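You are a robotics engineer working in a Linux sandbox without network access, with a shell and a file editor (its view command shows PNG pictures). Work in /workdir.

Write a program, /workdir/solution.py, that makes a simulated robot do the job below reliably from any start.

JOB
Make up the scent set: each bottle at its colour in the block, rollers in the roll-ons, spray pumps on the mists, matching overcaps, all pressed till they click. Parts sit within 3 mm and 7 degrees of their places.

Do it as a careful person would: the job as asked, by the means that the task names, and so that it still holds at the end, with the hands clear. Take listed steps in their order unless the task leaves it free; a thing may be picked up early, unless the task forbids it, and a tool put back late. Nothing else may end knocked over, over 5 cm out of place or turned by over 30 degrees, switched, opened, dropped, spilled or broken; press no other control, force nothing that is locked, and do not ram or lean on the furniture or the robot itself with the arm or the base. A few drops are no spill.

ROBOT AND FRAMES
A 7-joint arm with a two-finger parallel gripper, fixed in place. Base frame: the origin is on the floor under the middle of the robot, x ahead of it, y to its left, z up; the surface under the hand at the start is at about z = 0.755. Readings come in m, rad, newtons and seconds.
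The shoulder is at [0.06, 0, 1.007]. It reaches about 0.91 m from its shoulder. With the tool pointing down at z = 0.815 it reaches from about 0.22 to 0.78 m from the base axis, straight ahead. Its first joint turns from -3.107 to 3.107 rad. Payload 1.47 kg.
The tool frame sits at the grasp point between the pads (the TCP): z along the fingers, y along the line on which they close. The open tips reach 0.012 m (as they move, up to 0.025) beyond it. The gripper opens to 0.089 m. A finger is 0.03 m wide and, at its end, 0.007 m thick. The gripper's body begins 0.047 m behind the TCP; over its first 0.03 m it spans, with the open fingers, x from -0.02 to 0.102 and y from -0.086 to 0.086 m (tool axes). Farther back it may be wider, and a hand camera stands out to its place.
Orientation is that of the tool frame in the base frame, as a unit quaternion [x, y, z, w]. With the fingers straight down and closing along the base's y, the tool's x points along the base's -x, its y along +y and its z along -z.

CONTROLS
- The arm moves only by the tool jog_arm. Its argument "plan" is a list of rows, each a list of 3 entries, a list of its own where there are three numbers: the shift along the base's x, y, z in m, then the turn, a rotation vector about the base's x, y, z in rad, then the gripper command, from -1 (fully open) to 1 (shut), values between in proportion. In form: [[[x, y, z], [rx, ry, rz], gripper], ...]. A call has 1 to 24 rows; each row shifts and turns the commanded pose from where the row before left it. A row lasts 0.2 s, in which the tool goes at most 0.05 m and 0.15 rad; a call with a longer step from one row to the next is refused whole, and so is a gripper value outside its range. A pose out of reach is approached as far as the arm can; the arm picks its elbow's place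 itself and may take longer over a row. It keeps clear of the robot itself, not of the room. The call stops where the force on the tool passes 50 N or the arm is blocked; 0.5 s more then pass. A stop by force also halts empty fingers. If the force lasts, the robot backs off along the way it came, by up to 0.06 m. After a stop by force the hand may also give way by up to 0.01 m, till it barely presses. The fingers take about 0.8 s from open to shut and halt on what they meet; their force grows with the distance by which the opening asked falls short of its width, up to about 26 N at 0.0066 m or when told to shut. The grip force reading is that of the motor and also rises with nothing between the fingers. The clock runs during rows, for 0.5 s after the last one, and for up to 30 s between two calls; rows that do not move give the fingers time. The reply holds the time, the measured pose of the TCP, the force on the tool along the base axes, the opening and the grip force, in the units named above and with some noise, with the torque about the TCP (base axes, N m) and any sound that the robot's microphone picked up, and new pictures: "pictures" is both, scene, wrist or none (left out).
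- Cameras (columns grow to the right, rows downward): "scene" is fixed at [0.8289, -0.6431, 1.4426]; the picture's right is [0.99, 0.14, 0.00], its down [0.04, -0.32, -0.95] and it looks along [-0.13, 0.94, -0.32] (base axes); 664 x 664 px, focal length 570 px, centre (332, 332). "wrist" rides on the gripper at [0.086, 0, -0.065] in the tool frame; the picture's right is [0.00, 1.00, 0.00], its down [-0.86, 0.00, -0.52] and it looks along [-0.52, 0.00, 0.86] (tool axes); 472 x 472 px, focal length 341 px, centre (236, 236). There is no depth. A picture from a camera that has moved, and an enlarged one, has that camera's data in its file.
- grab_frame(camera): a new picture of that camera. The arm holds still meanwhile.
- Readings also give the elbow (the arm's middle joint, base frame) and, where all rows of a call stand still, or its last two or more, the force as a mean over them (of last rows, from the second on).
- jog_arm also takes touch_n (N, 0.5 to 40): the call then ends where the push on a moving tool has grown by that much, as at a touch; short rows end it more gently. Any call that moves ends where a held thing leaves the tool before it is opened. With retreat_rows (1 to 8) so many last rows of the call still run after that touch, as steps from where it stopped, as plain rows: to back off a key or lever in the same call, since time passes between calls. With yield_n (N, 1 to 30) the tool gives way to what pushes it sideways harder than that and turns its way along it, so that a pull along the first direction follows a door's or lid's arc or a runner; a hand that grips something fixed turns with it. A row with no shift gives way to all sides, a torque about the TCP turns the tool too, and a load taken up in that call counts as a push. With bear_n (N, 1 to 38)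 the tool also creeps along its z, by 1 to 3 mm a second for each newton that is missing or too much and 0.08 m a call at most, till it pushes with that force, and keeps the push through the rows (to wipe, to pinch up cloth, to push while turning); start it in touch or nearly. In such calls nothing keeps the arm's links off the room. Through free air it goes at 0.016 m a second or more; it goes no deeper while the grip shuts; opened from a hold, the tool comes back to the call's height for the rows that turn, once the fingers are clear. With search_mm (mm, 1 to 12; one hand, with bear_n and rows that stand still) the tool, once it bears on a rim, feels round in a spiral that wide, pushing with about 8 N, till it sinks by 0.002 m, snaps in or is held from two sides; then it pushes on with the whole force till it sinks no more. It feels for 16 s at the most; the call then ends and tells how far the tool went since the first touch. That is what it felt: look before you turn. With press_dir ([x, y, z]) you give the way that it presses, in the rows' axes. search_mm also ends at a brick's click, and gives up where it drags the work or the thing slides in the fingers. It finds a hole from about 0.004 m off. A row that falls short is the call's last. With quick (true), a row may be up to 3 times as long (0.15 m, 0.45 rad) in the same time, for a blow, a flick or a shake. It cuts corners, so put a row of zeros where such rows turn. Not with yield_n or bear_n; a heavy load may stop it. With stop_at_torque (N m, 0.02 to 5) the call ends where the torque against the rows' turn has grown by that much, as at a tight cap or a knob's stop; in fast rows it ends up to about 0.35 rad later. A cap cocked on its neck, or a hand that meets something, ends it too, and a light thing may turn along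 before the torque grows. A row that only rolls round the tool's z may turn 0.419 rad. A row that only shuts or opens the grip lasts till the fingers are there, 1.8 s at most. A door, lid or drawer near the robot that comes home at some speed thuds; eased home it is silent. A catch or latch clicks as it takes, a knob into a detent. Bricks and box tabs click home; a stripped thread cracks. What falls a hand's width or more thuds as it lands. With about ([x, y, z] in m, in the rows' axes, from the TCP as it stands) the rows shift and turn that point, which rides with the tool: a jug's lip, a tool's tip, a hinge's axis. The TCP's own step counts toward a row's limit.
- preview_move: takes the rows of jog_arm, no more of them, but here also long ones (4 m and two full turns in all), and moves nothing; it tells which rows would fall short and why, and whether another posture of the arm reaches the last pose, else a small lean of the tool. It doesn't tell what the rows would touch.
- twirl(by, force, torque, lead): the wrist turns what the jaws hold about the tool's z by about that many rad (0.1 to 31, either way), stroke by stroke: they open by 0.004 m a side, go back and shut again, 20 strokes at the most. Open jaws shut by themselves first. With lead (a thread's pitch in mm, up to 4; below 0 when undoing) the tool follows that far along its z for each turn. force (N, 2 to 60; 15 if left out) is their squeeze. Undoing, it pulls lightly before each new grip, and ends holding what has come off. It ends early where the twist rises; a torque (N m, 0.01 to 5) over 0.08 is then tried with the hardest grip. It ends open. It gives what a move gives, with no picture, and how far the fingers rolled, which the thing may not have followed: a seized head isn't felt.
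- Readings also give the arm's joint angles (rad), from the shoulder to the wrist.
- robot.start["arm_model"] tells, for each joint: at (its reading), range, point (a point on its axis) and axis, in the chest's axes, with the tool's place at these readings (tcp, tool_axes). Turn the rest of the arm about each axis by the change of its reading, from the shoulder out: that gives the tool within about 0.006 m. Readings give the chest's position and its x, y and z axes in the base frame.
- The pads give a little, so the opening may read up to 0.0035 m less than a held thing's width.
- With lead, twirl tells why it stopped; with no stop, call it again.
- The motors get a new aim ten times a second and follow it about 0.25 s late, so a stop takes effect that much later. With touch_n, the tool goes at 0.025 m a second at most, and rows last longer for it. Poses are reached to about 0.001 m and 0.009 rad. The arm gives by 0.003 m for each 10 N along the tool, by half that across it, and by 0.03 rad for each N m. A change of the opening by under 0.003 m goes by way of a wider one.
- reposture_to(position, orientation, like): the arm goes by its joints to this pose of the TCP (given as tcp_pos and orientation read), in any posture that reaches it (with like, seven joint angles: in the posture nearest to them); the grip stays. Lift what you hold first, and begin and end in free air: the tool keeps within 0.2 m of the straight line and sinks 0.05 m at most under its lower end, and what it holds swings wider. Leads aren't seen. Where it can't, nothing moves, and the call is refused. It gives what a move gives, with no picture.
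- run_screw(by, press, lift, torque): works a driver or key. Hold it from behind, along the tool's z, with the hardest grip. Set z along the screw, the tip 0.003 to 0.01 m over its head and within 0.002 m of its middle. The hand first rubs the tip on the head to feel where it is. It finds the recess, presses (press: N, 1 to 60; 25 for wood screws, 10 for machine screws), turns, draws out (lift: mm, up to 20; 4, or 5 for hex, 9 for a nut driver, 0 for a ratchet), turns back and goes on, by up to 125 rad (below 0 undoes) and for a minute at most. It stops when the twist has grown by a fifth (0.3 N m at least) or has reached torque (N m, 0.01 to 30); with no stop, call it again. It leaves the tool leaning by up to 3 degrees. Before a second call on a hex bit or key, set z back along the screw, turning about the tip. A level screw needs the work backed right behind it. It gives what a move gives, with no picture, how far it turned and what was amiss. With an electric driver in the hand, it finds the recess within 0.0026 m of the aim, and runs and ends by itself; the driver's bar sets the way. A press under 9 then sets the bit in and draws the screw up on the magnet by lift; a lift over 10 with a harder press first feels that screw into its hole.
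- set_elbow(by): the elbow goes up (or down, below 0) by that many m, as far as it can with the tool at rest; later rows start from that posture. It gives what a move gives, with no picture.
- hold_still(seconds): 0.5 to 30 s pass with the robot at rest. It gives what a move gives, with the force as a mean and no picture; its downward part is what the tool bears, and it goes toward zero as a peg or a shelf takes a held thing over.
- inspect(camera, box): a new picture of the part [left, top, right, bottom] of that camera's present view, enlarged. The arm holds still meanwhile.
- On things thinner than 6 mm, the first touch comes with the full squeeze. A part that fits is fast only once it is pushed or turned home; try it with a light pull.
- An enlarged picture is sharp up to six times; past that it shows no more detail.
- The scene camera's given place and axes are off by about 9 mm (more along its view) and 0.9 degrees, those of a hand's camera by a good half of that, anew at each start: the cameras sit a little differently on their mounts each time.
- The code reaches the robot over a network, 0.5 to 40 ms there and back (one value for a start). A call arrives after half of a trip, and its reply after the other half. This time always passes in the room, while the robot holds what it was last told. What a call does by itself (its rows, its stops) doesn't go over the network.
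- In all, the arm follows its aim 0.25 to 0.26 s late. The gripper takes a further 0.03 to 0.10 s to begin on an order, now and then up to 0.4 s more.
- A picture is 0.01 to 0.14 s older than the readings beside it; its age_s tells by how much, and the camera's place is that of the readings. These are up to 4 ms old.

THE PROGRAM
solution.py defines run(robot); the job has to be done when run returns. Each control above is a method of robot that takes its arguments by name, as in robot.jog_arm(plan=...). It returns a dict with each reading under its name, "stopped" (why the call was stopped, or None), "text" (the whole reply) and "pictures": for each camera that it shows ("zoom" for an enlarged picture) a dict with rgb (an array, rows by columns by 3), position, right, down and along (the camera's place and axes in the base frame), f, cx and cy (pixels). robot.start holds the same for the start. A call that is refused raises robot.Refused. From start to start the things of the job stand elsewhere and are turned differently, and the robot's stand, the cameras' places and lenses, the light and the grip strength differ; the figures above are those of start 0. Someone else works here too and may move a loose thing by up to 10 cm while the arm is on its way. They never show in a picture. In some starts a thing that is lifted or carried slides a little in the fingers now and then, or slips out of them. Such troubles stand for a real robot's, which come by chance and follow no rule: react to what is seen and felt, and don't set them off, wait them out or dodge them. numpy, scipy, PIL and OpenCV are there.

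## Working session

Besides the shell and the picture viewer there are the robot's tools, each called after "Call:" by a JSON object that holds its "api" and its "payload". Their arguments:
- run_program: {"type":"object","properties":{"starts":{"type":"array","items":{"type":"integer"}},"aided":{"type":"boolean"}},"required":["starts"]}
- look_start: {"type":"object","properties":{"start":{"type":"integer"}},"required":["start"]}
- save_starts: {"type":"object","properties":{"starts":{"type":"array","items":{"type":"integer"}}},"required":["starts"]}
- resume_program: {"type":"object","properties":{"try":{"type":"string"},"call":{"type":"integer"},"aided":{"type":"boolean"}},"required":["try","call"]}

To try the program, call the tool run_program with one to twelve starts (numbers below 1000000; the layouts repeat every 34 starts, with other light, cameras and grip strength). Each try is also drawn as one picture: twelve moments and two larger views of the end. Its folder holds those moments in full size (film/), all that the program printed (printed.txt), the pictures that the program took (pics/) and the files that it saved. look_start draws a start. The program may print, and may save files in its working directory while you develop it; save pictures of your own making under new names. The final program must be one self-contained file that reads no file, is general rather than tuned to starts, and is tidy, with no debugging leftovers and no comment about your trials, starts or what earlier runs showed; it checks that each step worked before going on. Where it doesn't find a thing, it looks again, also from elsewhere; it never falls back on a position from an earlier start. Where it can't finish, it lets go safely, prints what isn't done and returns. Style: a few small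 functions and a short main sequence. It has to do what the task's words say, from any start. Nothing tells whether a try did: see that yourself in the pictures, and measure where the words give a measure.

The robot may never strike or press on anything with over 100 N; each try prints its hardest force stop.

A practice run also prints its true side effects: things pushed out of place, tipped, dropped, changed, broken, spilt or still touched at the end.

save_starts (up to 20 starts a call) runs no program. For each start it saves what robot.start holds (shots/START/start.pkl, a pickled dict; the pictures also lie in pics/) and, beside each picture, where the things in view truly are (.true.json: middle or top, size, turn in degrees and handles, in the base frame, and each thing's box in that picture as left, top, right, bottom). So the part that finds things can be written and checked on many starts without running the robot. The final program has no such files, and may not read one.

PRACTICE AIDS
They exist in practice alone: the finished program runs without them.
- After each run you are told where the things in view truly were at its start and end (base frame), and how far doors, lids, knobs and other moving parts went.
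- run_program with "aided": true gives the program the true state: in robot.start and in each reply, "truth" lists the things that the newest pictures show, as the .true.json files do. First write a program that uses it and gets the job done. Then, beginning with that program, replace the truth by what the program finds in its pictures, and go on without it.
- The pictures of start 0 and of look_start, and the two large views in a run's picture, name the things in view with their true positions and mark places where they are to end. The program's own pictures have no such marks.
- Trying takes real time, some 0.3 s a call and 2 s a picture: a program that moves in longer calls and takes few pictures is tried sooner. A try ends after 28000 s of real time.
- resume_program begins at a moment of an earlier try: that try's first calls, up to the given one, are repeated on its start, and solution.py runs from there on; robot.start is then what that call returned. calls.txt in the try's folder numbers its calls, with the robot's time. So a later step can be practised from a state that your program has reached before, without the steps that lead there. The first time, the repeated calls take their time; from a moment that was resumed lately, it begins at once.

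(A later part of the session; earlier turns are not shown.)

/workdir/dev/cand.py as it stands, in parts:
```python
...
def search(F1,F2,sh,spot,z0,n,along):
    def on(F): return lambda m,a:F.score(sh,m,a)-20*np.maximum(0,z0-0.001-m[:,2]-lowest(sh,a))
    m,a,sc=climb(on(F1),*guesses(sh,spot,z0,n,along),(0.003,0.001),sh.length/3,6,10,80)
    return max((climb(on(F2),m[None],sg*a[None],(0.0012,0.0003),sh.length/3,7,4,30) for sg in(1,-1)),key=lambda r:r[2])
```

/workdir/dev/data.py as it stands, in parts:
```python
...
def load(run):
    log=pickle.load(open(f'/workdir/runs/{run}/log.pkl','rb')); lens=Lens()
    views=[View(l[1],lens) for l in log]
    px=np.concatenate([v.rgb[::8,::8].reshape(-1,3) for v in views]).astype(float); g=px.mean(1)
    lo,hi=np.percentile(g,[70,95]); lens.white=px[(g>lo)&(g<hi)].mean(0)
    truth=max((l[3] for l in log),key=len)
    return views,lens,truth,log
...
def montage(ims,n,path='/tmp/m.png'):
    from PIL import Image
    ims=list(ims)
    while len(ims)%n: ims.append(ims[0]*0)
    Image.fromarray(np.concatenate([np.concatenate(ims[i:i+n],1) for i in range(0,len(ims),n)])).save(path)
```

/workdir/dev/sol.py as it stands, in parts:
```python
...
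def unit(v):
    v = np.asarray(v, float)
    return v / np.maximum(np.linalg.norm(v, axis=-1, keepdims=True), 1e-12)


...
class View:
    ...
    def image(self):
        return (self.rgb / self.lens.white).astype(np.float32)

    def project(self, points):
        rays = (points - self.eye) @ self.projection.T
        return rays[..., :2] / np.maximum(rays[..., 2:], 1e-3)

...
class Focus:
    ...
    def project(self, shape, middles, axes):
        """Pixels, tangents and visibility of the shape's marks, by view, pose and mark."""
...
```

```bash
cd /workdir
sed -n 91,150p runs/011_start1/log.txt | cut -c1-190 | sed 's/the force on the tool changed by as much as was aske/touch/'; tail -1 runs/011_start1/log.txt; ls -la --time-style=full-iso runs/011_start1/pics | awk 'NR%150==5{print $7,$9}'; du -sh runs/011*; df -h . | tail -1
```

```text
[472 708s]  block [266.2 494.2 782.5] -55.93
[475 711s]  held roller None [229.  572.3 883.8] ax 2 sc 0.38 shift [ -4.7 -20.5  11.7] ang 1.6 ~roller ball plug d[ -3.  -14.7   9.8] tilt 5
[476 714s]    jog_arm {'touch_n': 3} heard None | stopped in row 2: touch | F [ 0.5 -0.9 -0.5] z 851.1
[477 715s]    jog_arm {'touch_n': 3} heard None | stopped in row 1: touch | F [0.6 0.  0.2] z 850.7
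[477 715s]  INSERT pink False
[480 719s]  block [266.3 494.  782.5] -55.90
[483 722s]  held roller None [231.4 585.1 877.2] ax 3 sc 0.52 shift [-2.8 -7.1 -0.1] ang 2.7 ~roller ball plug d[ -4.6 -21.9  10.2] tilt 3
[484 724s]    jog_arm {'touch_n': 3} heard None | stopped in row 2: touch | F [0.4 0.5 0.1] z 868.7
[485 725s]    jog_arm {'touch_n': 3} heard None | stopped in row 1: touch | F [-0.3 -1.1  0.9] z 868.8
[485 725s]  INSERT pink False
[487 726s]  held roller None [233.1 589.  922.7] ax 1 sc 0.54 shift [ 0.3  0.3 -3.6] ang 2.8 ~roller ball plug d[ -4.9 -22.    5.7] tilt 5
[490 733s]    jog_arm {'touch_n': 3} heard None | stopped in row 3: touch | F [-0.3 -0.1  1.2] z 841.9
[500 746s] fit [137.5 504.  766.5] -> roller None [140.7 517.9 764.6] ax 110 sc 0.44 [0.44] ~pink scent bottle d[  1.7   8.9 -20.4] tilt 0
[500 746s]  LAID DOWN
[573 797s]  block [266.8 494.1 782.5] -55.88
[579 816s] fit [451. 189. 777.] -> roller None [451.1 192.1 765.8] ax 23 sc 0.50 [0.5, 0.49] ~spray pump d[-15.9  16.1  -7.2] tilt 90
[585 825s] fit [343. 633. 798.] -> roller None [328.9 623.3 769.5] ax 146 sc 0.48 [0.48, 0.42] ~none
[591 832s] fit [157. 570. 768.] -> roller None [163.2 577.2 765. ] ax 23 sc 0.62 [0.62, 0.48] ~roller ball plug d[3.2 1.2 3. ] tilt 90
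[597 841s] fit [454. 513. 768.] -> spray  None [438.8 513.5 777.8] ax 104 sc 0.42 [0.42] ~none
[603 848s] fit [487. 480. 777.] -> spray  None [486.  476.9 789.1] ax 165 sc 0.49 [0.49] ~none
[609 854s] fit [559. 648. 777.] -> spray  None [563.5 670.5 770.2] ax 92 sc 0.47 [0.47] ~none
[615 861s] fit [658. 330. 768.] -> spray  None [648.  327.1 766.6] ax 80 sc 0.46 [0.46] ~none
[621 868s] fit [229. 528. 768.] -> spray  None [238.5 513.3 789.4] ax 104 sc 0.50 [0.5] ~none
[627 877s] fit [679. 324. 768.] -> spray  None [650.3 324.6 770.7] ax 73 sc 0.46 [0.46] ~none
[633 886s] fit [580. 627. 777.] -> spray  None [595.3 603.7 766.3] ax 90 sc 0.41 [0.41] ~none
[639 894s] fit [280. 447. 798.] -> spray  None [283.9 438.5 782.3] ax 99 sc 0.48 [0.48] ~none
[645 900s] fit [310. 408. 768.] -> spray  None [298.4 409.6 781.3] ax 88 sc 0.47 [0.47] ~none
[651 909s] fit [151. 819. 768.] -> spray  None [188.2 824.1 770.7] ax 90 sc 0.46 [0.46] ~none
[657 916s] fit [193. 579. 798.] -> spray  None [187.  575.4 774.1] ax 108 sc 0.45 [0.45] ~roller ball plug d[27.  -0.6 12.1] tilt 90
[663 923s] fit [298. 429. 768.] -> spray  None [288.4 405.5 772.1] ax 89 sc 0.49 [0.49] ~roller ball plug d[16.4 31.5  5.1] tilt 0
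[669 930s] fit [118. 849. 768.] -> spray  None [102.8 849.7 766. ] ax 80 sc 0.47 [0.47] ~none
[675 937s] fit [268. 465. 798.] -> spray  None [253.1 486.1 782.5] ax 91 sc 0.51 [0.51] ~walnut scent block d[-25.9 -17.9  14.5] tilt 0
[681 945s] fit [ 88. 813. 768.] -> spray  None [ 60.6 788.8 768. ] ax 78 sc 0.43 [0.43] ~none
[687 954s] fit [214. 549. 798.] -> spray  None [203.6 525.1 765.9] ax 88 sc 0.46 [0.46] ~none
[693 961s] fit [115. 786. 768.] -> spray  None [116.2 776.5 765.3] ax 97 sc 0.39 [0.39] ~none
[699 970s] fit [559. 423. 787.] -> spray  None [548.9 441.3 762.5] ax 82 sc 0.42 [0.42] ~none
[705 977s] fit [250. 495. 768.] -> spray  None [239.8 474.3 771.3] ax 97 sc 0.48 [0.48] ~none
[711 984s] fit [856. 351. 798.] -> spray  None [854.7 350.  762.6] ax 90 sc 0.51 [0.51] ~none
[712 984s] REFUSED reposture_to it found no way there; nothing moved
[712 984s] SETBACK a move was refused: it found no way there; nothing moved
[785 1036s]  block [266.2 493.7 782.5] -55.84
[791 1056s] fit [451. 189. 777.] -> spray  None [427.9 191.7 764.9] ax 93 sc 0.50 [0.5] ~none
[797 1063s] fit [487. 480. 777.] -> spray  None [485.6 477.5 789. ] ax 163 sc 0.49 [0.49] ~none
[803 1072s] fit [343. 633. 798.] -> spray  None [320.1 629.8 765.7] ax 77 sc 0.38 [0.38] ~none
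[809 1079s] fit [448. 510. 768.] -> spray  None [449.6 474.5 769.2] ax 70 sc 0.49 [0.49] ~none
[815 1086s] fit [559. 648. 777.] -> spray  None [563.3 669.7 771.6] ax 93 sc 0.47 [0.47] ~none
[821 1092s] fit [445. 528. 768.] -> spray  None [453.6 514.9 770.5] ax 94 sc 0.43 [0.43] ~none
[827 1100s] fit [658. 330. 768.] -> spray  None [650.5 325.  770.1] ax 75 sc 0.45 [0.45] ~none
[833 1108s] fit [580. 630. 768.] -> spray  None [575.5 658.3 769.9] ax 89 sc 0.47 [0.47] ~none
[839 1115s] fit [229. 522. 798.] -> spray  None [226.9 490.8 766.1] ax 89 sc 0.47 [0.47] ~none
[845 1122s] fit [220. 543. 768.] -> spray  None [232.9 516.8 782.6] ax 90 sc 0.52 [0.52] ~none
[851 1129s] fit [679. 324. 768.] -> spray  None [685.8 329.9 764.8] ax 93 sc 0.45 [0.45] ~none
[857 1136s] fit [289. 441. 768.] -> spray  None [288.6 432.8 784.7] ax 94 sc 0.49 [0.49] ~none
[863 1143s] fit [304. 420. 768.] -> spray  None [272.6 423.2 772.3] ax 100 sc 0.48 [0.48] ~none
[869 1151s] fit [148. 816. 777.] -> spray  None [152.  804.6 763. ] ax 81 sc 0.44 [0.44] ~none
[875 1158s] fit [193. 576. 798.] -> spray  None [199.5 549.6 762. ] ax 82 sc 0.47 [0.47] ~none
[881 1166s] fit [559. 426. 787.] -> spray  None [559.1 430.7 763. ] ax 81 sc 0.42 [0.42] ~none
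[887 1173s] fit [277. 459. 768.] -> spray  None [282.1 441.  776.7] ax 81 sc 0.47 [0.47] ~none
[893 1181s] fit [319. 396. 768.] -> spray  None [298.3 409.7 781.5] ax 89 sc 0.47 [0.47] ~none
[899 1189s] fit [ 85. 816. 768.] -> spray  None [ 55.8 791.  762.7] ax 90 sc 0.47 [0.47] ~none
[2852 4696s] END cpu 429
00:00:00.000000000 000_scene.png
00:00:00.000000000 1120_zoom.png
00:00:00.000000000 1415_zoom.png
00:00:00.000000000 1709_zoom.png
00:00:00.000000000 1891_zoom.png
00:00:00.000000000 2037_zoom.png
00:00:00.000000000 2197_zoom.png
00:00:00.000000000 2345_wrist.png
00:00:00.000000000 2484_zoom.png
00:00:00.000000000 2636_wrist.png
00:00:00.000000000 2848_wrist.png
00:00:00.000000000 353_zoom.png
00:00:00.000000000 620_wrist.png
00:00:00.000000000 776_wrist.png
00:00:00.000000000 929_zoom.png
334M	runs/011_start1
537M	runs/011_start27
/dev/vda        252G  3.2G   78G   4% /
```

```bash
cd /workdir; grep -v "~none" runs/011_start27/log.txt | sed -n 1,95p | cut -c1-175 | sed 's/the force on the tool changed by as much as was aske/touch/' | grep -v inplace
```

```text
[81 73s] fit [532.  354.  777.5] -> overca pink [532.5 354.2 772.1] ax 0 sc 0.86 [0.39, 0.86] ~pink overcap d[-0.5 -0.8  1.1] tilt 0
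[93 88s] fit [ 73.  759.  787.5] -> bottle pink [ 71.  765.6 795.1] ax 0 sc 0.71 [0.71] ~pink scent bottle d[ 0.  -1.4  1.1] tilt 0
[99 96s] fit [415.  357.  798.5] -> overca blue [414.2 355.6 783.2] ax 0 sc 0.81 [0.35, 0.81] ~blue overcap d[ 0.2 -1.4  1.2] tilt 0
[105 105s] fit [151.  567.  787.5] -> bottle blue [153.2 563.9 778.5] ax 65 sc 0.81 [0.81] ~blue scent bottle d[ 0.2 -1.1  1.5] tilt 66
[111 115s] fit [562.  198.  768.5] -> overca yellow [559.2 195.2 780.8] ax 0 sc 0.99 [0.48, 0.99] ~yellow overcap d[ 0.2 -0.8  0.8] tilt 0
[117 122s] fit [280.  471.  768.5] -> bottle yellow [278.1 464.1 786.2] ax 87 sc 0.41 [0.41] ~walnut scent block d[-11.9 -19.9  18.2] tilt 0
[123 130s] fit [ 97.  693.  787.5] -> bottle yellow [ 96.2 693.  795.6] ax 0 sc 0.76 [0.76] ~yellow scent bottle d[ 0.2 -1.   1.6] tilt 0
[129 140s] fit [496.  390.  787.5] -> overca purple [497.3 390.9 773.8] ax 0 sc 0.79 [0.37, 0.79] ~purple overcap d[-0.7 -1.1  0.8] tilt 0
[141 155s] fit [-32.  618.  768.5] -> bottle purple [-30.2 620.2 786.7] ax 0 sc 0.79 [0.79] ~purple scent bottle d[-0.2 -0.8  1.7] tilt 0
[147 164s] fit [478.  279.  798.5] -> overca green [477.  280.  780.8] ax 0 sc 0.71 [0.43, 0.71] ~green overcap d[-0.  -1.   0.8] tilt 0
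[159 179s] fit [ -8.  687.  798.5] -> bottle green [-17.7 693.4 795.4] ax 0 sc 0.74 [0.74] ~green scent bottle d[ 0.3 -0.6  1.4] tilt 0
[165 196s] fit [505.  138.  768.5] -> spray  None [495.  120.8 765. ] ax 78 sc 0.80 [0.53, 0.8] ~spray pump d[ 0.  -1.2  1. ] tilt 77
[171 203s] fit [283.  309.  777.5] -> roller None [283.9 308.7 767.7] ax 0 sc 0.69 [0.69, 0.46] ~roller ball plug d[-0.1 -0.3  0.7] tilt 0
[177 211s] fit [340.  249.  777.5] -> roller None [340.4 247.9 767.4] ax 0 sc 0.74 [0.74, 0.45] ~roller ball plug d[-0.6 -1.1  0.4] tilt 0
[189 227s] fit [616.  246.  768.5] -> roller None [615.6 245.2 767.2] ax 0 sc 0.74 [0.74, 0.52] ~roller ball plug d[-0.4 -0.8  0.2] tilt 0
[195 235s] fit [475.  156.  768.5] -> spray  None [447.  157.8 765.4] ax 90 sc 0.82 [0.82] ~spray pump d[-0.  -1.2  1.4] tilt 90
[195 235s] SURVEY cpu 50 table 755.5 15 loose; missing []
[195 235s] GRASP bottle yellow [ 96.2 693.  795.6] ax 0 sc 0.76 cost 0.05 direct w 24 tilt 0 roll 0 a 0 [ 1.   0.  18.5] t 1.1
[203 261s]  picked w 23.3
[207 266s]  block [280.6 470.2 783. ] -36.13
[210 269s]  held bottle yellow [296.6 491.3 890.4] ax 3 sc 0.66 shift [-0.3 -1.6 -0.5] ang 2.5 ~yellow scent bottle d[-0.4 -0.7  1.4] tilt 2
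[212 274s]    jog_arm {'touch_n': 3} heard None | stopped in row 2: touch | F [ 0.1 -0.3  0.3] z 815.3
[217 297s]  INSERT yellow True
[217 297s] GRASP bottle green [-17.7 693.4 795.4] ax 0 sc 0.74 cost 0.07 direct w 24 tilt 0 roll 0 a 0 [ 1.   0.  18.5] t 1.1
[225 310s]  picked w 23.7
[229 315s]  block [280.8 466.8 783. ] -36.55
[232 318s]  held bottle green [377.4 428.4 889.8] ax 1 sc 0.67 shift [-0.  -1.  -0.3] ang 0.9 ~green scent bottle d[-0.6 -1.6  0.8] tilt 0
[234 323s]    jog_arm {'touch_n': 3} heard None | stopped in row 1: touch | F [-0.9 -0.2  0.6] z 830.0
[235 326s]    jog_arm {'bear_n': 8} heard None | stopped in row 5: it sank and bears again, or is held from two sides;  | F [-0.3  0.8  1.1] z 813.7
[239 331s]  INSERT green True
[239 331s] GRASP bottle pink [ 71.  765.6 795.1] ax 0 sc 0.71 cost 0.14 direct w 24 tilt 15 roll 0 a 15 [-3.   0.  20.5] t 0.8
[247 342s]  picked w 23.7
[251 348s]  block [280.6 466.4 783. ] -36.63
[254 351s]  held bottle pink [217.7 548.  890.7] ax 0 sc 0.65 shift [-0.  -0.2  0.2] ang 0.4 ~pink scent bottle d[-0.3 -1.   1.7] tilt 0
[256 356s]    jog_arm {'touch_n': 3} heard None | stopped in row 1: touch | F [ 0.1  0.  -0.3] z 816.0
[257 364s]    jog_arm {'bear_n': 8} heard None | stopped in row 5: it sank and bears again, or is held from two sides;  | F [1.1 0.6 1.4] z 816.2
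[261 369s]  INSERT pink True
[261 369s] GRASP bottle purple [-30.2 620.2 786.7] ax 0 sc 0.79 cost 0.08 direct w 24 tilt nan roll 0 a 0 [ 1.   0.  18.5] t 2.6
[269 382s]  picked w 23.8
[272 386s]  block [280.9 465.9 783. ] -36.26
[275 390s]  held bottle purple [337.8 458.7 890. ] ax 0 sc 0.71 shift [-0.3 -0.5 -0.5] ang 0.6 ~purple scent bottle d[-0.2 -1.3  1. ] tilt 0
[277 396s]    jog_arm {'touch_n': 3} heard None | stopped in row 1: touch | F [ 0.6 -0.1  0.2] z 814.4
[282 419s]  INSERT purple True
[282 419s] GRASP bottle blue [153.2 563.9 778.5] ax 65 sc 0.81 cost 1.32 direct w 24 tilt 30 roll -14 a 38 [-1.   0.  26.5] t 1.9
[292 433s] fit [153.2 563.9 778.5] -> bottle blue [136.3 564.8 767.4] ax 91 sc 0.84 [0.84] ~blue scent bottle d[ 0.3 -1.2  0.4] tilt 91
[292 433s] SETBACK the part is not where it was
[365 482s]  block [281.1 464.6 783. ] -36.72
[365 482s] SURVEY cpu 29 table 755.5 11 loose; missing []
[365 482s] GRASP bottle blue [136.3 564.8 767.4] ax 91 sc 0.84 cost 2.28 RESTAGE w 24 tilt 1 roll -0 a -90 [ 0.   0.  15.5] t 0.6
[373 523s]  picked w 23.8
[375 525s]  held bottle blue [136.3 562.5 921.7] ax 90 sc 0.71 shift [ 0.7 -1.6 -0.5] ang 0.9 ~blue scent bottle d[ 1.3 -2.5 -0.3] tilt 91
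[378 534s]    jog_arm {'touch_n': 3} heard None | stopped in row 5: touch | F [0.4 0.6 0.3] z 782.7
[388 546s] fit [251.5 367.5 767.5] -> bottle blue [253.5 368.7 767.5] ax 90 sc 0.87 [0.87] ~blue scent bottle d[-0.5 -1.3  0.5] tilt 91
[388 546s]  LAID DOWN
[388 546s] GRASP bottle blue [253.5 368.7 767.5] ax 90 sc 0.87 cost 2.23 RESTAGE w 24 tilt 0 roll -0 a -90 [ 0.   0.  15.5] t 0.5
[396 560s]  picked w 24.1
[398 562s]  held bottle blue [254.4 369.9 922.9] ax 91 sc 0.68 shift [0.3 0.2 0.3] ang 0.5 ~blue scent bottle d[-0.6 -1.1  1.9] tilt 91
[401 570s]    jog_arm {'touch_n': 3} heard None | stopped in row 5: touch | F [-0.2  0.1 -0.1] z 783.7
[411 582s] fit [251.5 367.5 767.5] -> bottle blue [250.3 366.9 767.4] ax 90 sc 0.89 [0.89] ~blue scent bottle d[-0.7 -1.1  0.4] tilt 91
[411 582s]  LAID DOWN
[411 582s] GRASP bottle blue [250.3 366.9 767.4] ax 90 sc 0.89 cost 2.23 RESTAGE w 24 tilt 0 roll -0 a -90 [ 0.  -0.  15.5] t 0.6
[419 596s]  picked w 23.5
[421 598s]  held bottle blue [249.5 365.5 921.2] ax 90 sc 0.70 shift [-0.6 -1.5 -0.9] ang 0.4 ~blue scent bottle d[-1.5 -2.5  0.2] tilt 90
[424 606s]    jog_arm {'touch_n': 3} heard None | stopped in row 5: touch | F [ 0.1 -0.6  1.1] z 783.0
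[434 618s] fit [251.5 367.5 767.5] -> bottle blue [251.6 369.  767.5] ax 91 sc 0.88 [0.88] ~blue scent bottle d[-0.4 -1.   0.5] tilt 91
[434 618s]  LAID DOWN
[434 618s] GRASP bottle blue [251.6 369.  767.5] ax 91 sc 0.88 cost 2.23 RESTAGE w 24 tilt 1 roll -0 a -90 [ 0.   0.  15.5] t 0.5
[442 632s]  picked w 23.8
[444 634s]  held bottle blue [249.7 368.  921.6] ax 90 sc 0.71 shift [-0.9 -2.1 -1.1] ang 0.3 ~blue scent bottle d[-1.3 -3.  -0.4] tilt 91
[447 642s]    jog_arm {'touch_n': 3} heard None | stopped in row 5: touch | F [-0.2  0.   1. ] z 783.2
[457 654s] fit [251.5 367.5 767.5] -> bottle blue [253.1 368.9 767.4] ax 90 sc 0.90 [0.9] ~blue scent bottle d[ 0.1 -1.1  0.4] tilt 91
[457 654s]  LAID DOWN
[457 654s] GRASP bottle blue [253.1 368.9 767.4] ax 90 sc 0.90 cost 2.23 RESTAGE w 24 tilt 0 roll -0 a -90 [ 0.  -0.  15.5] t 0.5
[465 668s]  picked w 23.7
[467 670s]  held bottle blue [252.1 367.7 923.2] ax 90 sc 0.68 shift [-0.2 -1.   1.1] ang 0.9 ~blue scent bottle d[-0.9 -2.3  0.2] tilt 90
[470 678s]    jog_arm {'touch_n': 3} heard None | stopped in row 5: touch | F [-0.8 -0.5  0.7] z 781.6
[480 690s] fit [251.5 367.5 767.5] -> bottle blue [252.8 368.6 767.3] ax 90 sc 0.89 [0.89] ~blue scent bottle d[-0.2 -1.4  0.3] tilt 91
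[480 690s]  LAID DOWN
[480 690s] GRASP bottle blue [252.8 368.6 767.3] ax 90 sc 0.89 cost 2.23 RESTAGE w 24 tilt 0 roll -0 a -90 [ 0.   0.  15.5] t 0.6
[488 705s]  picked w 23.6
[490 706s]  held bottle blue [251.8 368.3 923.2] ax 91 sc 0.67 shift [ 0.4 -0.2  0.4] ang 0.2 ~blue scent bottle d[-0.2 -0.7  1.2] tilt 91
[493 714s]    jog_arm {'touch_n': 3} heard None | stopped in row 5: touch | F [-0.4 -1.4  0.8] z 782.9
[503 727s] fit [251.5 367.5 767.5] -> bottle blue [251.6 367.5 767.6] ax 91 sc 0.89 [0.89] ~blue scent bottle d[-0.4 -1.5  0.6] tilt 91
[503 727s]  LAID DOWN
```

```bash
cd /workdir; ls runs/011_start27 runs/011_start1 | tr '\n' ' '; cat > dev/rl.py <<'EOF'
"""run loader"""
import pickle,glob,os,numpy as np
from PIL import Image
from sol import *
from data import montage
np.set_printoptions(precision=1,suppress=True,linewidth=200)
class Run:
    def __init__(s,name):
        s.d=f'/workdir/runs/{name}'; s.calls=pickle.load(open(s.d+'/calls.pkl','rb')); s.start=pickle.load(open(s.d+'/start.pkl','rb'))
        s.surveys=sorted(int(f.split('survey')[-1][:-4]) for f in glob.glob(s.d+'/survey*.pkl'))
        if s.surveys: s.lens=s.survey(s.surveys[0])[-1]
    def survey(s,n): return pickle.load(open(f'{s.d}/survey{n}.pkl','rb'))
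    def state(s,n):
        return next(c[2] for c in s.calls[:n][::-1] if 'tcp_pos' in c[2])
    def pose(s,n):
        t=s.state(n); return np.array(t['tcp_pos']),Rotation.from_quat(t['orientation']).as_matrix()
    def view(s,n):
        (k,p),=s.calls[n-1][2]['pictures'].items()
        m=n-sum('refused' in c[2] for c in s.calls[:n])*s.skip
        return View({**p,'rgb':np.array(Image.open(f'{s.d}/pics/{m:03d}_{k}.png').convert('RGB'))},s.pose(n)[1],s.lens)
    skip=0
    def views(s,a,b,name=None): return [s.view(n) for n in range(a,b+1) if s.calls[n-1][0] in ((name,) if name else ('inspect','grab_frame'))]
    def truth(s,n): return next(c[2]['truth'] for c in s.calls[:n][::-1] if c[2].get('truth'))
def show(v,parts=(),size=400,cols=((255,0,0),(0,255,0),(0,128,255))):
    im=(v.image()*200).clip(0,255).astype(np.uint8); k=size/len(im); im=cv2.resize(im,(size,size),interpolation=cv2.INTER_AREA)
    for p,c in zip(parts,cols):
        side=unit(np.cross(p.axis,v.eye-p.middle))
        for sg in (1,-1):
            pts=p.middle+np.outer(p.shape.heights-p.shape.length/2,p.axis)+sg*np.outer(p.shape.radii,side)
            cv2.polylines(im,[(((v.project(pts)+.5)*k-.5)*16).astype(np.int32)],False,c,1,cv2.LINE_AA,4)
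    return im
EOF
cd dev; python - <<'EOF'
from rl import *
r=Run('011_start1')
ims=[show(v) for v in r.views(166,171)]+[show(r.view(n)) for n in (359,424,455,466,475,483,487)]+[show(v) for v in r.views(588,591)]
montage(ims,4)
EOF
```

```text
runs/011_start1: calls.pkl calls.txt film film.png log.txt pics plan1944.pkl plan1959.pkl plan1974.pkl plan1989.pkl plan2240.pkl plan2493.pkl plan2508.pkl plan2838.pkl printed.txt sol_used.py solution.py start.pkl survey1944.pkl survey2240.pkl survey2493.pkl survey2620.pkl survey2838.pkl survey345.pkl survey941.pkl  runs/011_start27: calls.txt film film.png log.txt pics printed.txt sol_used.py solution.py start.pkl survey195.pkl survey365.pkl Traceback (most recent call last):
  File "<stdin>", line 3, in <module>
  File "/workdir/dev/rl.py", line 22, in views
    def views(s,a,b,name=None): return [s.view(n) for n in range(a,b+1) if s.calls[n-1][0] in ((name,) if name else ('inspect','grab_frame'))]
                                        ~~~~~~^^^
  File "/workdir/dev/rl.py", line 20, in view
    return View({**p,'rgb':np.array(Image.open(f'{s.d}/pics/{m:03d}_{k}.png').convert('RGB'))},s.pose(n)[1],s.lens)
                                    ~~~~~~~~~~^^^^^^^^^^^^^^^^^^^^^^^^^^^^^^^
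    fp = builtins.open(filename, "rb")
FileNotFoundError: [Errno 2] No such file or directory: '/workdir/runs/011_start1/pics/167_zoom.png'
```

View /tmp/m.png

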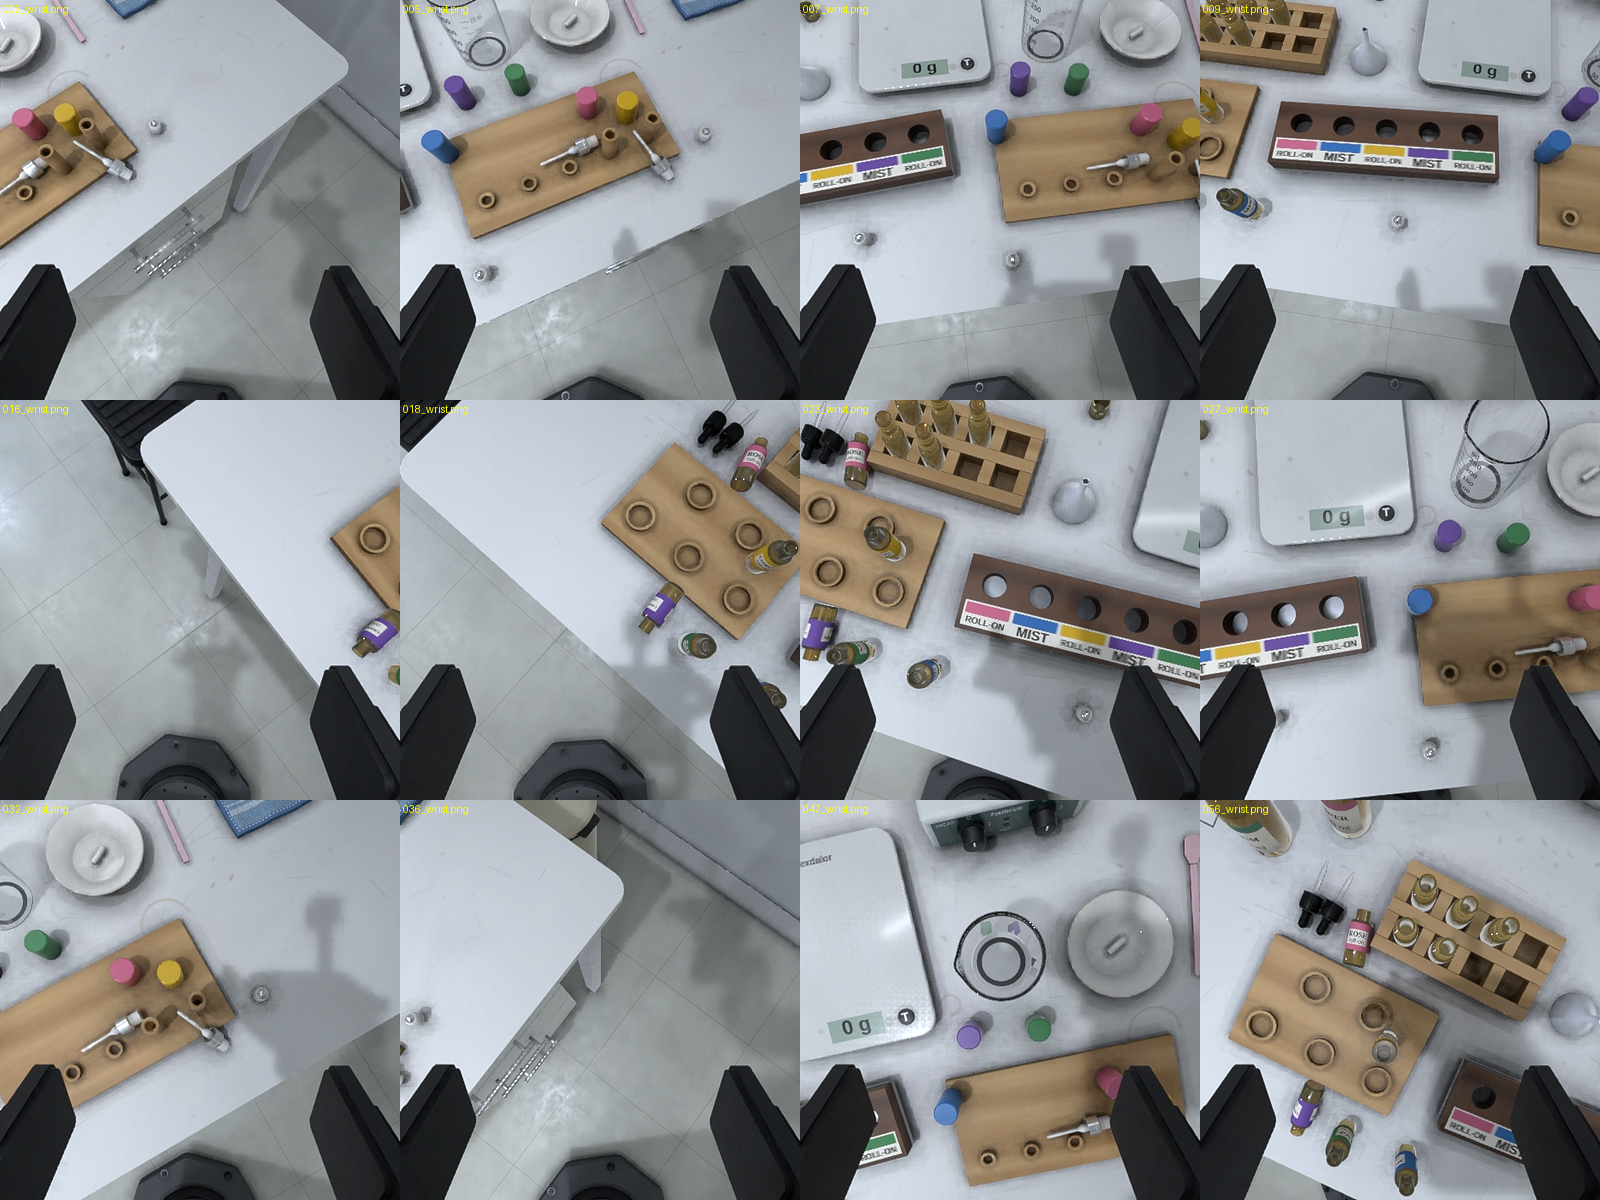

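```bash
cd /workdir; ls runs/011_start1/pics/*.png | sed 's/.*\///' | sort -n | sed -n '1,12p;36,50p' | tr '\n' ' '; sed -n '1,12p' runs/011_start1/calls.txt; cd dev; python - <<'EOF'
from rl import *
r=Run('011_start1')
print([(i+1,c[0]) for i,c in enumerate(r.calls[:12])])
fs=sorted([f for f in glob.glob(r.d+'/pics/*.png') if '/000_' not in f],key=lambda f:int(os.path.basename(f).split('_')[0]))
print(len(fs),sum(1 for c in r.calls if c[2].get('pictures')), [os.path.basename(f) for f in fs[-3:]])
ns=[i+1 for i,c in enumerate(r.calls) if c[2].get('pictures')]
print([(n,int(os.path.basename(f).split('_')[0])) for n,f in zip(ns,fs)][::40])
EOF
```

```text
000_scene.png 000_wrist.png 003_wrist.png 005_wrist.png 008_wrist.png 010_wrist.png 012_wrist.png 014_wrist.png 017_wrist.png 019_wrist.png 021_wrist.png 023_wrist.png 077_wrist.png 080_wrist.png 083_wrist.png 085_wrist.png 089_zoom.png 091_zoom.png 094_zoom.png 096_zoom.png 099_zoom.png 101_zoom.png 104_zoom.png 106_zoom.png 109_zoom.png 111_zoom.png 114_zoom.png 1 0.8 s jog_arm
2 3.7 s reposture_to
3 3.7 s grab_frame
4 4.9 s reposture_to
5 4.9 s grab_frame
6 6.0 s reposture_to
7 6.1 s grab_frame
8 7.2 s reposture_to
9 7.2 s grab_frame
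10 8.4 s reposture_to
11 8.4 s grab_frame
12 9.6 s reposture_to
[(1, 'jog_arm'), (2, 'reposture_to'), (3, 'grab_frame'), (4, 'reposture_to'), (5, 'grab_frame'), (6, 'reposture_to'), (7, 'grab_frame'), (8, 'reposture_to'), (9, 'grab_frame'), (10, 'reposture_to'), (11, 'grab_frame'), (12, 'reposture_to')]
1083 1083 ['2934_zoom.png', '2936_zoom.png', '2938_zoom.png']
[(3, 3), (83, 96), (163, 190), (243, 279), (323, 364), (507, 559), (587, 641), (667, 723), (749, 806), (829, 888), (909, 970), (1052, 1117), (1238, 1308), (1416, 1490), (1597, 1674), (1746, 1825), (1826, 1905), (1906, 1986), (2016, 2097), (2096, 2177), (2176, 2258), (2267, 2349), (2347, 2430), (2427, 2510), (2521, 2605), (2602, 2686), (2762, 2848), (2848, 2934)]
```

```bash
cd /workdir/dev; python - <<'EOF'
s=open('rl.py').read()
s=s.replace("""        m=n-sum('refused' in c[2] for c in s.calls[:n])*s.skip
        return View({**p,'rgb':np.array(Image.open(f'{s.d}/pics/{m:03d}_{k}.png').convert('RGB'))},s.pose(n)[1],s.lens)
    skip=0
""","""        return View({**p,'rgb':np.array(Image.open(s.files[n]).convert('RGB'))},s.pose(n)[1],s.lens)
""").replace("        if s.surveys:","""        fs=sorted([f for f in glob.glob(s.d+'/pics/*.png') if '/000_' not in f],key=lambda f:int(os.path.basename(f).split('_')[0]))
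        s.files=dict(zip([i+1 for i,c in enumerate(s.calls) if c[2].get('pictures')],fs))
        if s.surveys:""")
open('rl.py','w').write(s)
EOF
python - <<'EOF'
from rl import *
r=Run('011_start1')
ims=[show(v) for v in r.views(166,171)]+[show(r.view(n)) for n in (359,424,455,466,475,483,487)]+[show(v) for v in r.views(588,591)]
montage(ims,4)
EOF
```

```text
(no output)
```

View /tmp/m.png

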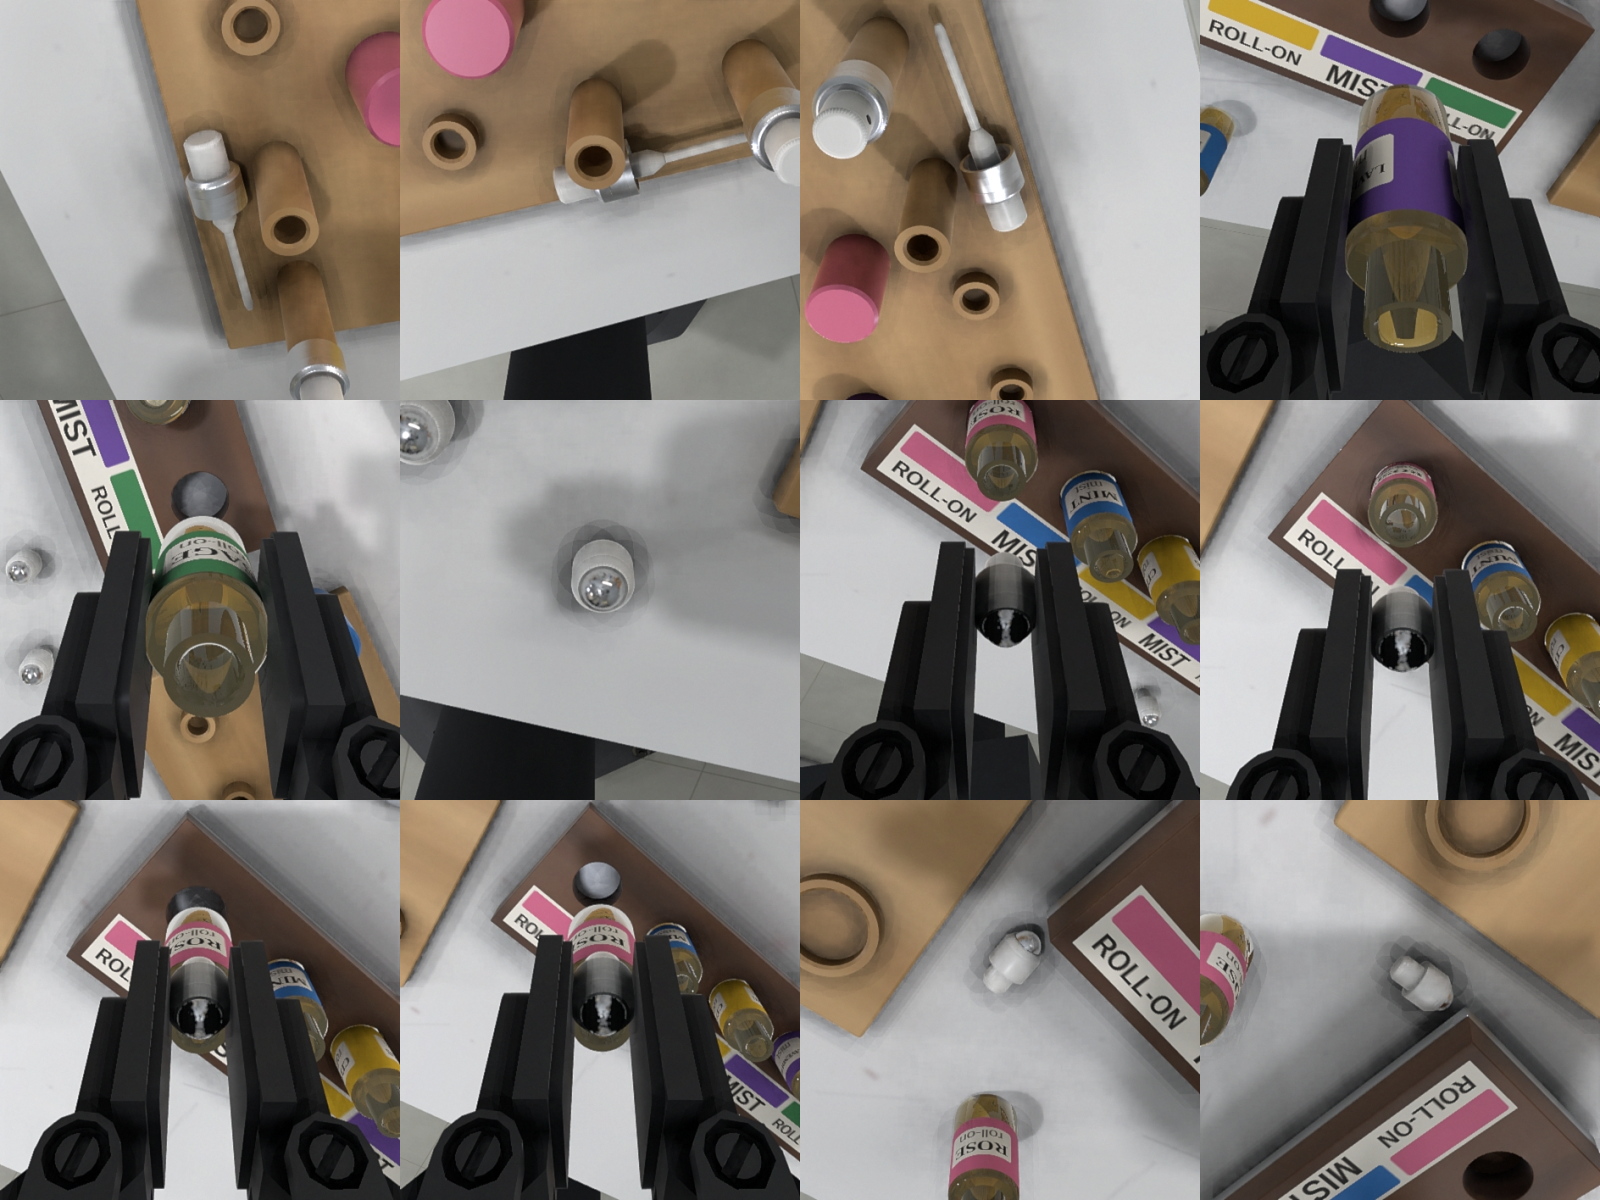

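```bash
cd /workdir; python - <<'EOF'
import re,numpy as np
L=[l for l in open('runs/011_start27/log.txt') if ' held ' in l]
A=[]
for l in L:
    m=re.search(r'shift \[(.*?)\] ang (\S+) .* d\[(.*?)\] tilt (\d+)',l)
    A.append([*map(float,m[1].split()),float(m[2]),*map(float,m[3].split()),float(m[4])])
A=np.array(A[4:]); np.set_printoptions(precision=2,suppress=True)
print(len(A)); print(A.mean(0)); print(A.std(0)); print(A.min(0)); print(A.max(0))
T=A[:,:3]-A[:,4:7]; print('true-prior',T.mean(0),T.std(0),T.min(0),T.max(0))
EOF
grep -c SETBACK runs/011_start27/log.txt; grep -h "heard" runs/011_start*/log.txt | grep -v "heard None" | cut -c1-150 | head; grep -E "GRASP|SETB|held|picked" runs/011_start1/log.txt | sed -n '22,60p' | cut -c1-200
```

```text
1
[483 722s]  held roller None [231.4 585.1 877.2] ax 3 sc 0.52 shift [-2.8 -7.1 -0.1] ang 2.7 ~roller ball plug d[ -4.6 -21.9  10.2] tilt 3
[487 726s]  held roller None [233.1 589.  922.7] ax 1 sc 0.54 shift [ 0.3  0.3 -3.6] ang 2.8 ~roller ball plug d[ -4.9 -22.    5.7] tilt 5
[712 984s] SETBACK a move was refused: it found no way there; nothing moved
[941 1245s] GRASP roller None [272.6 373.5 767.5] ax 0 sc 0.72 cost 1.01 direct w 14 tilt 0 roll 0 a 0 [ 0.   0.  21.5] t 0.8
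[949 1273s]  picked w 14.1
[955 1281s]  held roller None [231.7 584.1 886.6] ax 0 sc 0.37 shift [-2.6 -9.1 14.6] ang 0.4 ~roller ball plug d[-3.3 -9.9 15.6] tilt 0
[958 1288s]    jog_arm {'bear_n': 18} heard None | stopped in row 5: it sank and bears again, or is held from two sides;  | F [-0.4 -0.7  0.2] z 807.7
[964 1296s]  held roller None [233.3 590.1 880.1] ax 6 sc 0.42 shift [-0.4 -1.3  2.2] ang 5.9 ~roller ball plug d[ -3.7 -10.9  17.1] tilt 1
[967 1309s]    jog_arm {'bear_n': 18} heard None | stopped in row 5: it sank and bears again, or is held from two sides;  | F [-0.4  0.3  2. ] z 808.4
[973 1317s]  held roller None [233.3 593.2 882.1] ax 0 sc 0.44 shift [-0.   0.6  1.4] ang 0.1 ~roller ball plug d[ -3.7 -11.8  17.1] tilt 2
[976 1330s]    jog_arm {'bear_n': 18} heard None | stopped in row 5: it sank and bears again, or is held from two sides;  | F [-0.1 -1.8  2.7] z 808.5
[978 1332s]  held roller None [231.3 588.1 932.6] ax 1 sc 0.45 shift [-0.   0.6  0.9] ang 0.2 ~roller ball plug d[ -3.7 -10.9  17.6] tilt 0
[991 1352s] GRASP roller None [663.1 166.2 767.3] ax 0 sc 0.71 cost 1.01 direct w 14 tilt 0 roll 0 a 0 [ 0.   0.  21.5] t 0.7
[999 1366s]  picked w 14.0
[1005 1376s]  held roller None [228.8 573.4 879.6] ax 21 sc 0.44 shift [ -4.5 -18.8   7.2] ang 20.4 ~roller ball plug d[ -4.2 -18.6   7.6] tilt 0
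[1014 1405s]  held roller None [230.6 584.8 885.5] ax 0 sc 0.50 shift [-1.5 -7.3 14.6] ang 0.3 ~roller ball plug d[ -6.4 -27.2  14.5] tilt 0
[1023 1435s]  held roller None [233.7 589.8 888.5] ax 1 sc 0.54 shift [-0.3 -1.7  4. ] ang 0.9 ~roller ball plug d[ -6.3 -29.2  18.5] tilt 0
[1028 1458s]  held roller None [235.5 593.8 926.7] ax 1 sc 0.51 shift [ 0.8  3.9 -4.6] ang 0.6 ~roller ball plug d[ -5.5 -24.2  13.7] tilt 1
[1041 1481s] GRASP roller None [233.9 425.8 767.5] ax 0 sc 0.73 cost 1.02 direct w 14 tilt 0 roll 0 a 0 [ 0.   0.  21.5] t 0.9
[1049 1494s]  picked w 14.3
[1055 1502s]  held roller None [229.1 573.5 879.7] ax 1 sc 0.47 shift [ -4.6 -19.    8.7] ang 0.7 ~roller ball plug d[ -4.9 -19.5   9.7] tilt 1
[1064 1532s]  held roller None [234.1 592.3 870.3] ax 3 sc 0.55 shift [-0.2 -1.5 -1.4] ang 3.3 ~roller ball plug d[ -4.9 -21.7   8.3] tilt 1
[1073 1562s]  held roller None [233.6 592.  872.3] ax 0 sc 0.55 shift [-0.1 -0.9  0.9] ang 0.3 ~roller ball plug d[ -5.4 -22.    9.3] tilt 0
[1078 1585s]  held roller None [235.4 589.6 914.9] ax 6 sc 0.48 shift [-0.1  0.2 -2.8] ang 6.0 ~roller ball plug d[ -4.6 -22.4   6.9] tilt 0
[1091 1606s] GRASP roller None [233.1 423.6 767.5] ax 0 sc 0.72 cost 1.02 direct w 14 tilt 0 roll 0 a 0 [ 0.   0.  21.5] t 0.9
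[1099 1620s]  picked w 14.3
[1105 1628s]  held roller None [229.9 573.2 879.6] ax 4 sc 0.43 shift [ -4.  -18.8   7.7] ang 4.6 ~roller ball plug d[ -5.1 -20.8   8.6] tilt 0
[1114 1657s]  held roller None [232.6 591.8 867.6] ax 1 sc 0.58 shift [-0.6 -1.  -3.9] ang 0.5 ~roller ball plug d[ -5.4 -21.2   2.6] tilt 1
[1123 1686s]  held roller None [233.6 591.  873.5] ax 2 sc 0.59 shift [-0.2 -1.3  1.7] ang 1.7 ~roller ball plug d[ -5.4 -23.    4.5] tilt 1
[1128 1710s]  held roller None [235.  590.8 913.6] ax 1 sc 0.55 shift [ 0.1  0.4 -1.4] ang 1.0 ~roller ball plug d[ -5.  -22.2   1.6] tilt 1
[1141 1732s] GRASP roller None [231.9 424.9 767.4] ax 0 sc 0.72 cost 1.02 direct w 14 tilt 0 roll 0 a 0 [ 0.   0.  21.5] t 0.8
[1149 1746s]  picked w 13.8
[1155 1754s]  held roller None [228.7 574.5 878.6] ax 4 sc 0.45 shift [ -4.5 -19.    6.7] ang 4.0 ~roller ball plug d[ -4.3 -19.5   7.6] tilt 0
[1164 1784s]  held roller None [233.9 592.2 871.7] ax 8 sc 0.58 shift [ 0.  -0.4  0.2] ang 7.9 ~roller ball plug d[ -4.1 -20.8   5.7] tilt 0
[1173 1813s]  held roller None [232.6 589.4 876.9] ax 1 sc 0.58 shift [-0.6 -2.7  4.9] ang 0.8 ~roller ball plug d[ -5.4 -23.6   6.9] tilt 0
[1178 1837s]  held roller None [235.7 591.8 912.1] ax 3 sc 0.53 shift [ 0.5  2.6 -5.9] ang 2.2 ~roller ball plug d[ -5.3 -21.2   2.1] tilt 1
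[1191 1858s] GRASP roller None [191.8 453.8 767.3] ax 0 sc 0.75 cost 1.01 direct w 14 tilt 0 roll 0 a 0 [ 0.   0.  21.5] t 0.7
[1199 1872s]  picked w 14.0
[1205 1879s]  held roller None [230.3 575.2 878.2] ax 4 sc 0.43 shift [ -3.7 -16.8   7.9] ang 4.5 ~roller ball plug d[ -3.7 -17.8   8.2] tilt 0Traceback (most recent call last):
  File "<stdin>", line 6, in <module>
TypeError: 'NoneType' object is not subscriptable
```

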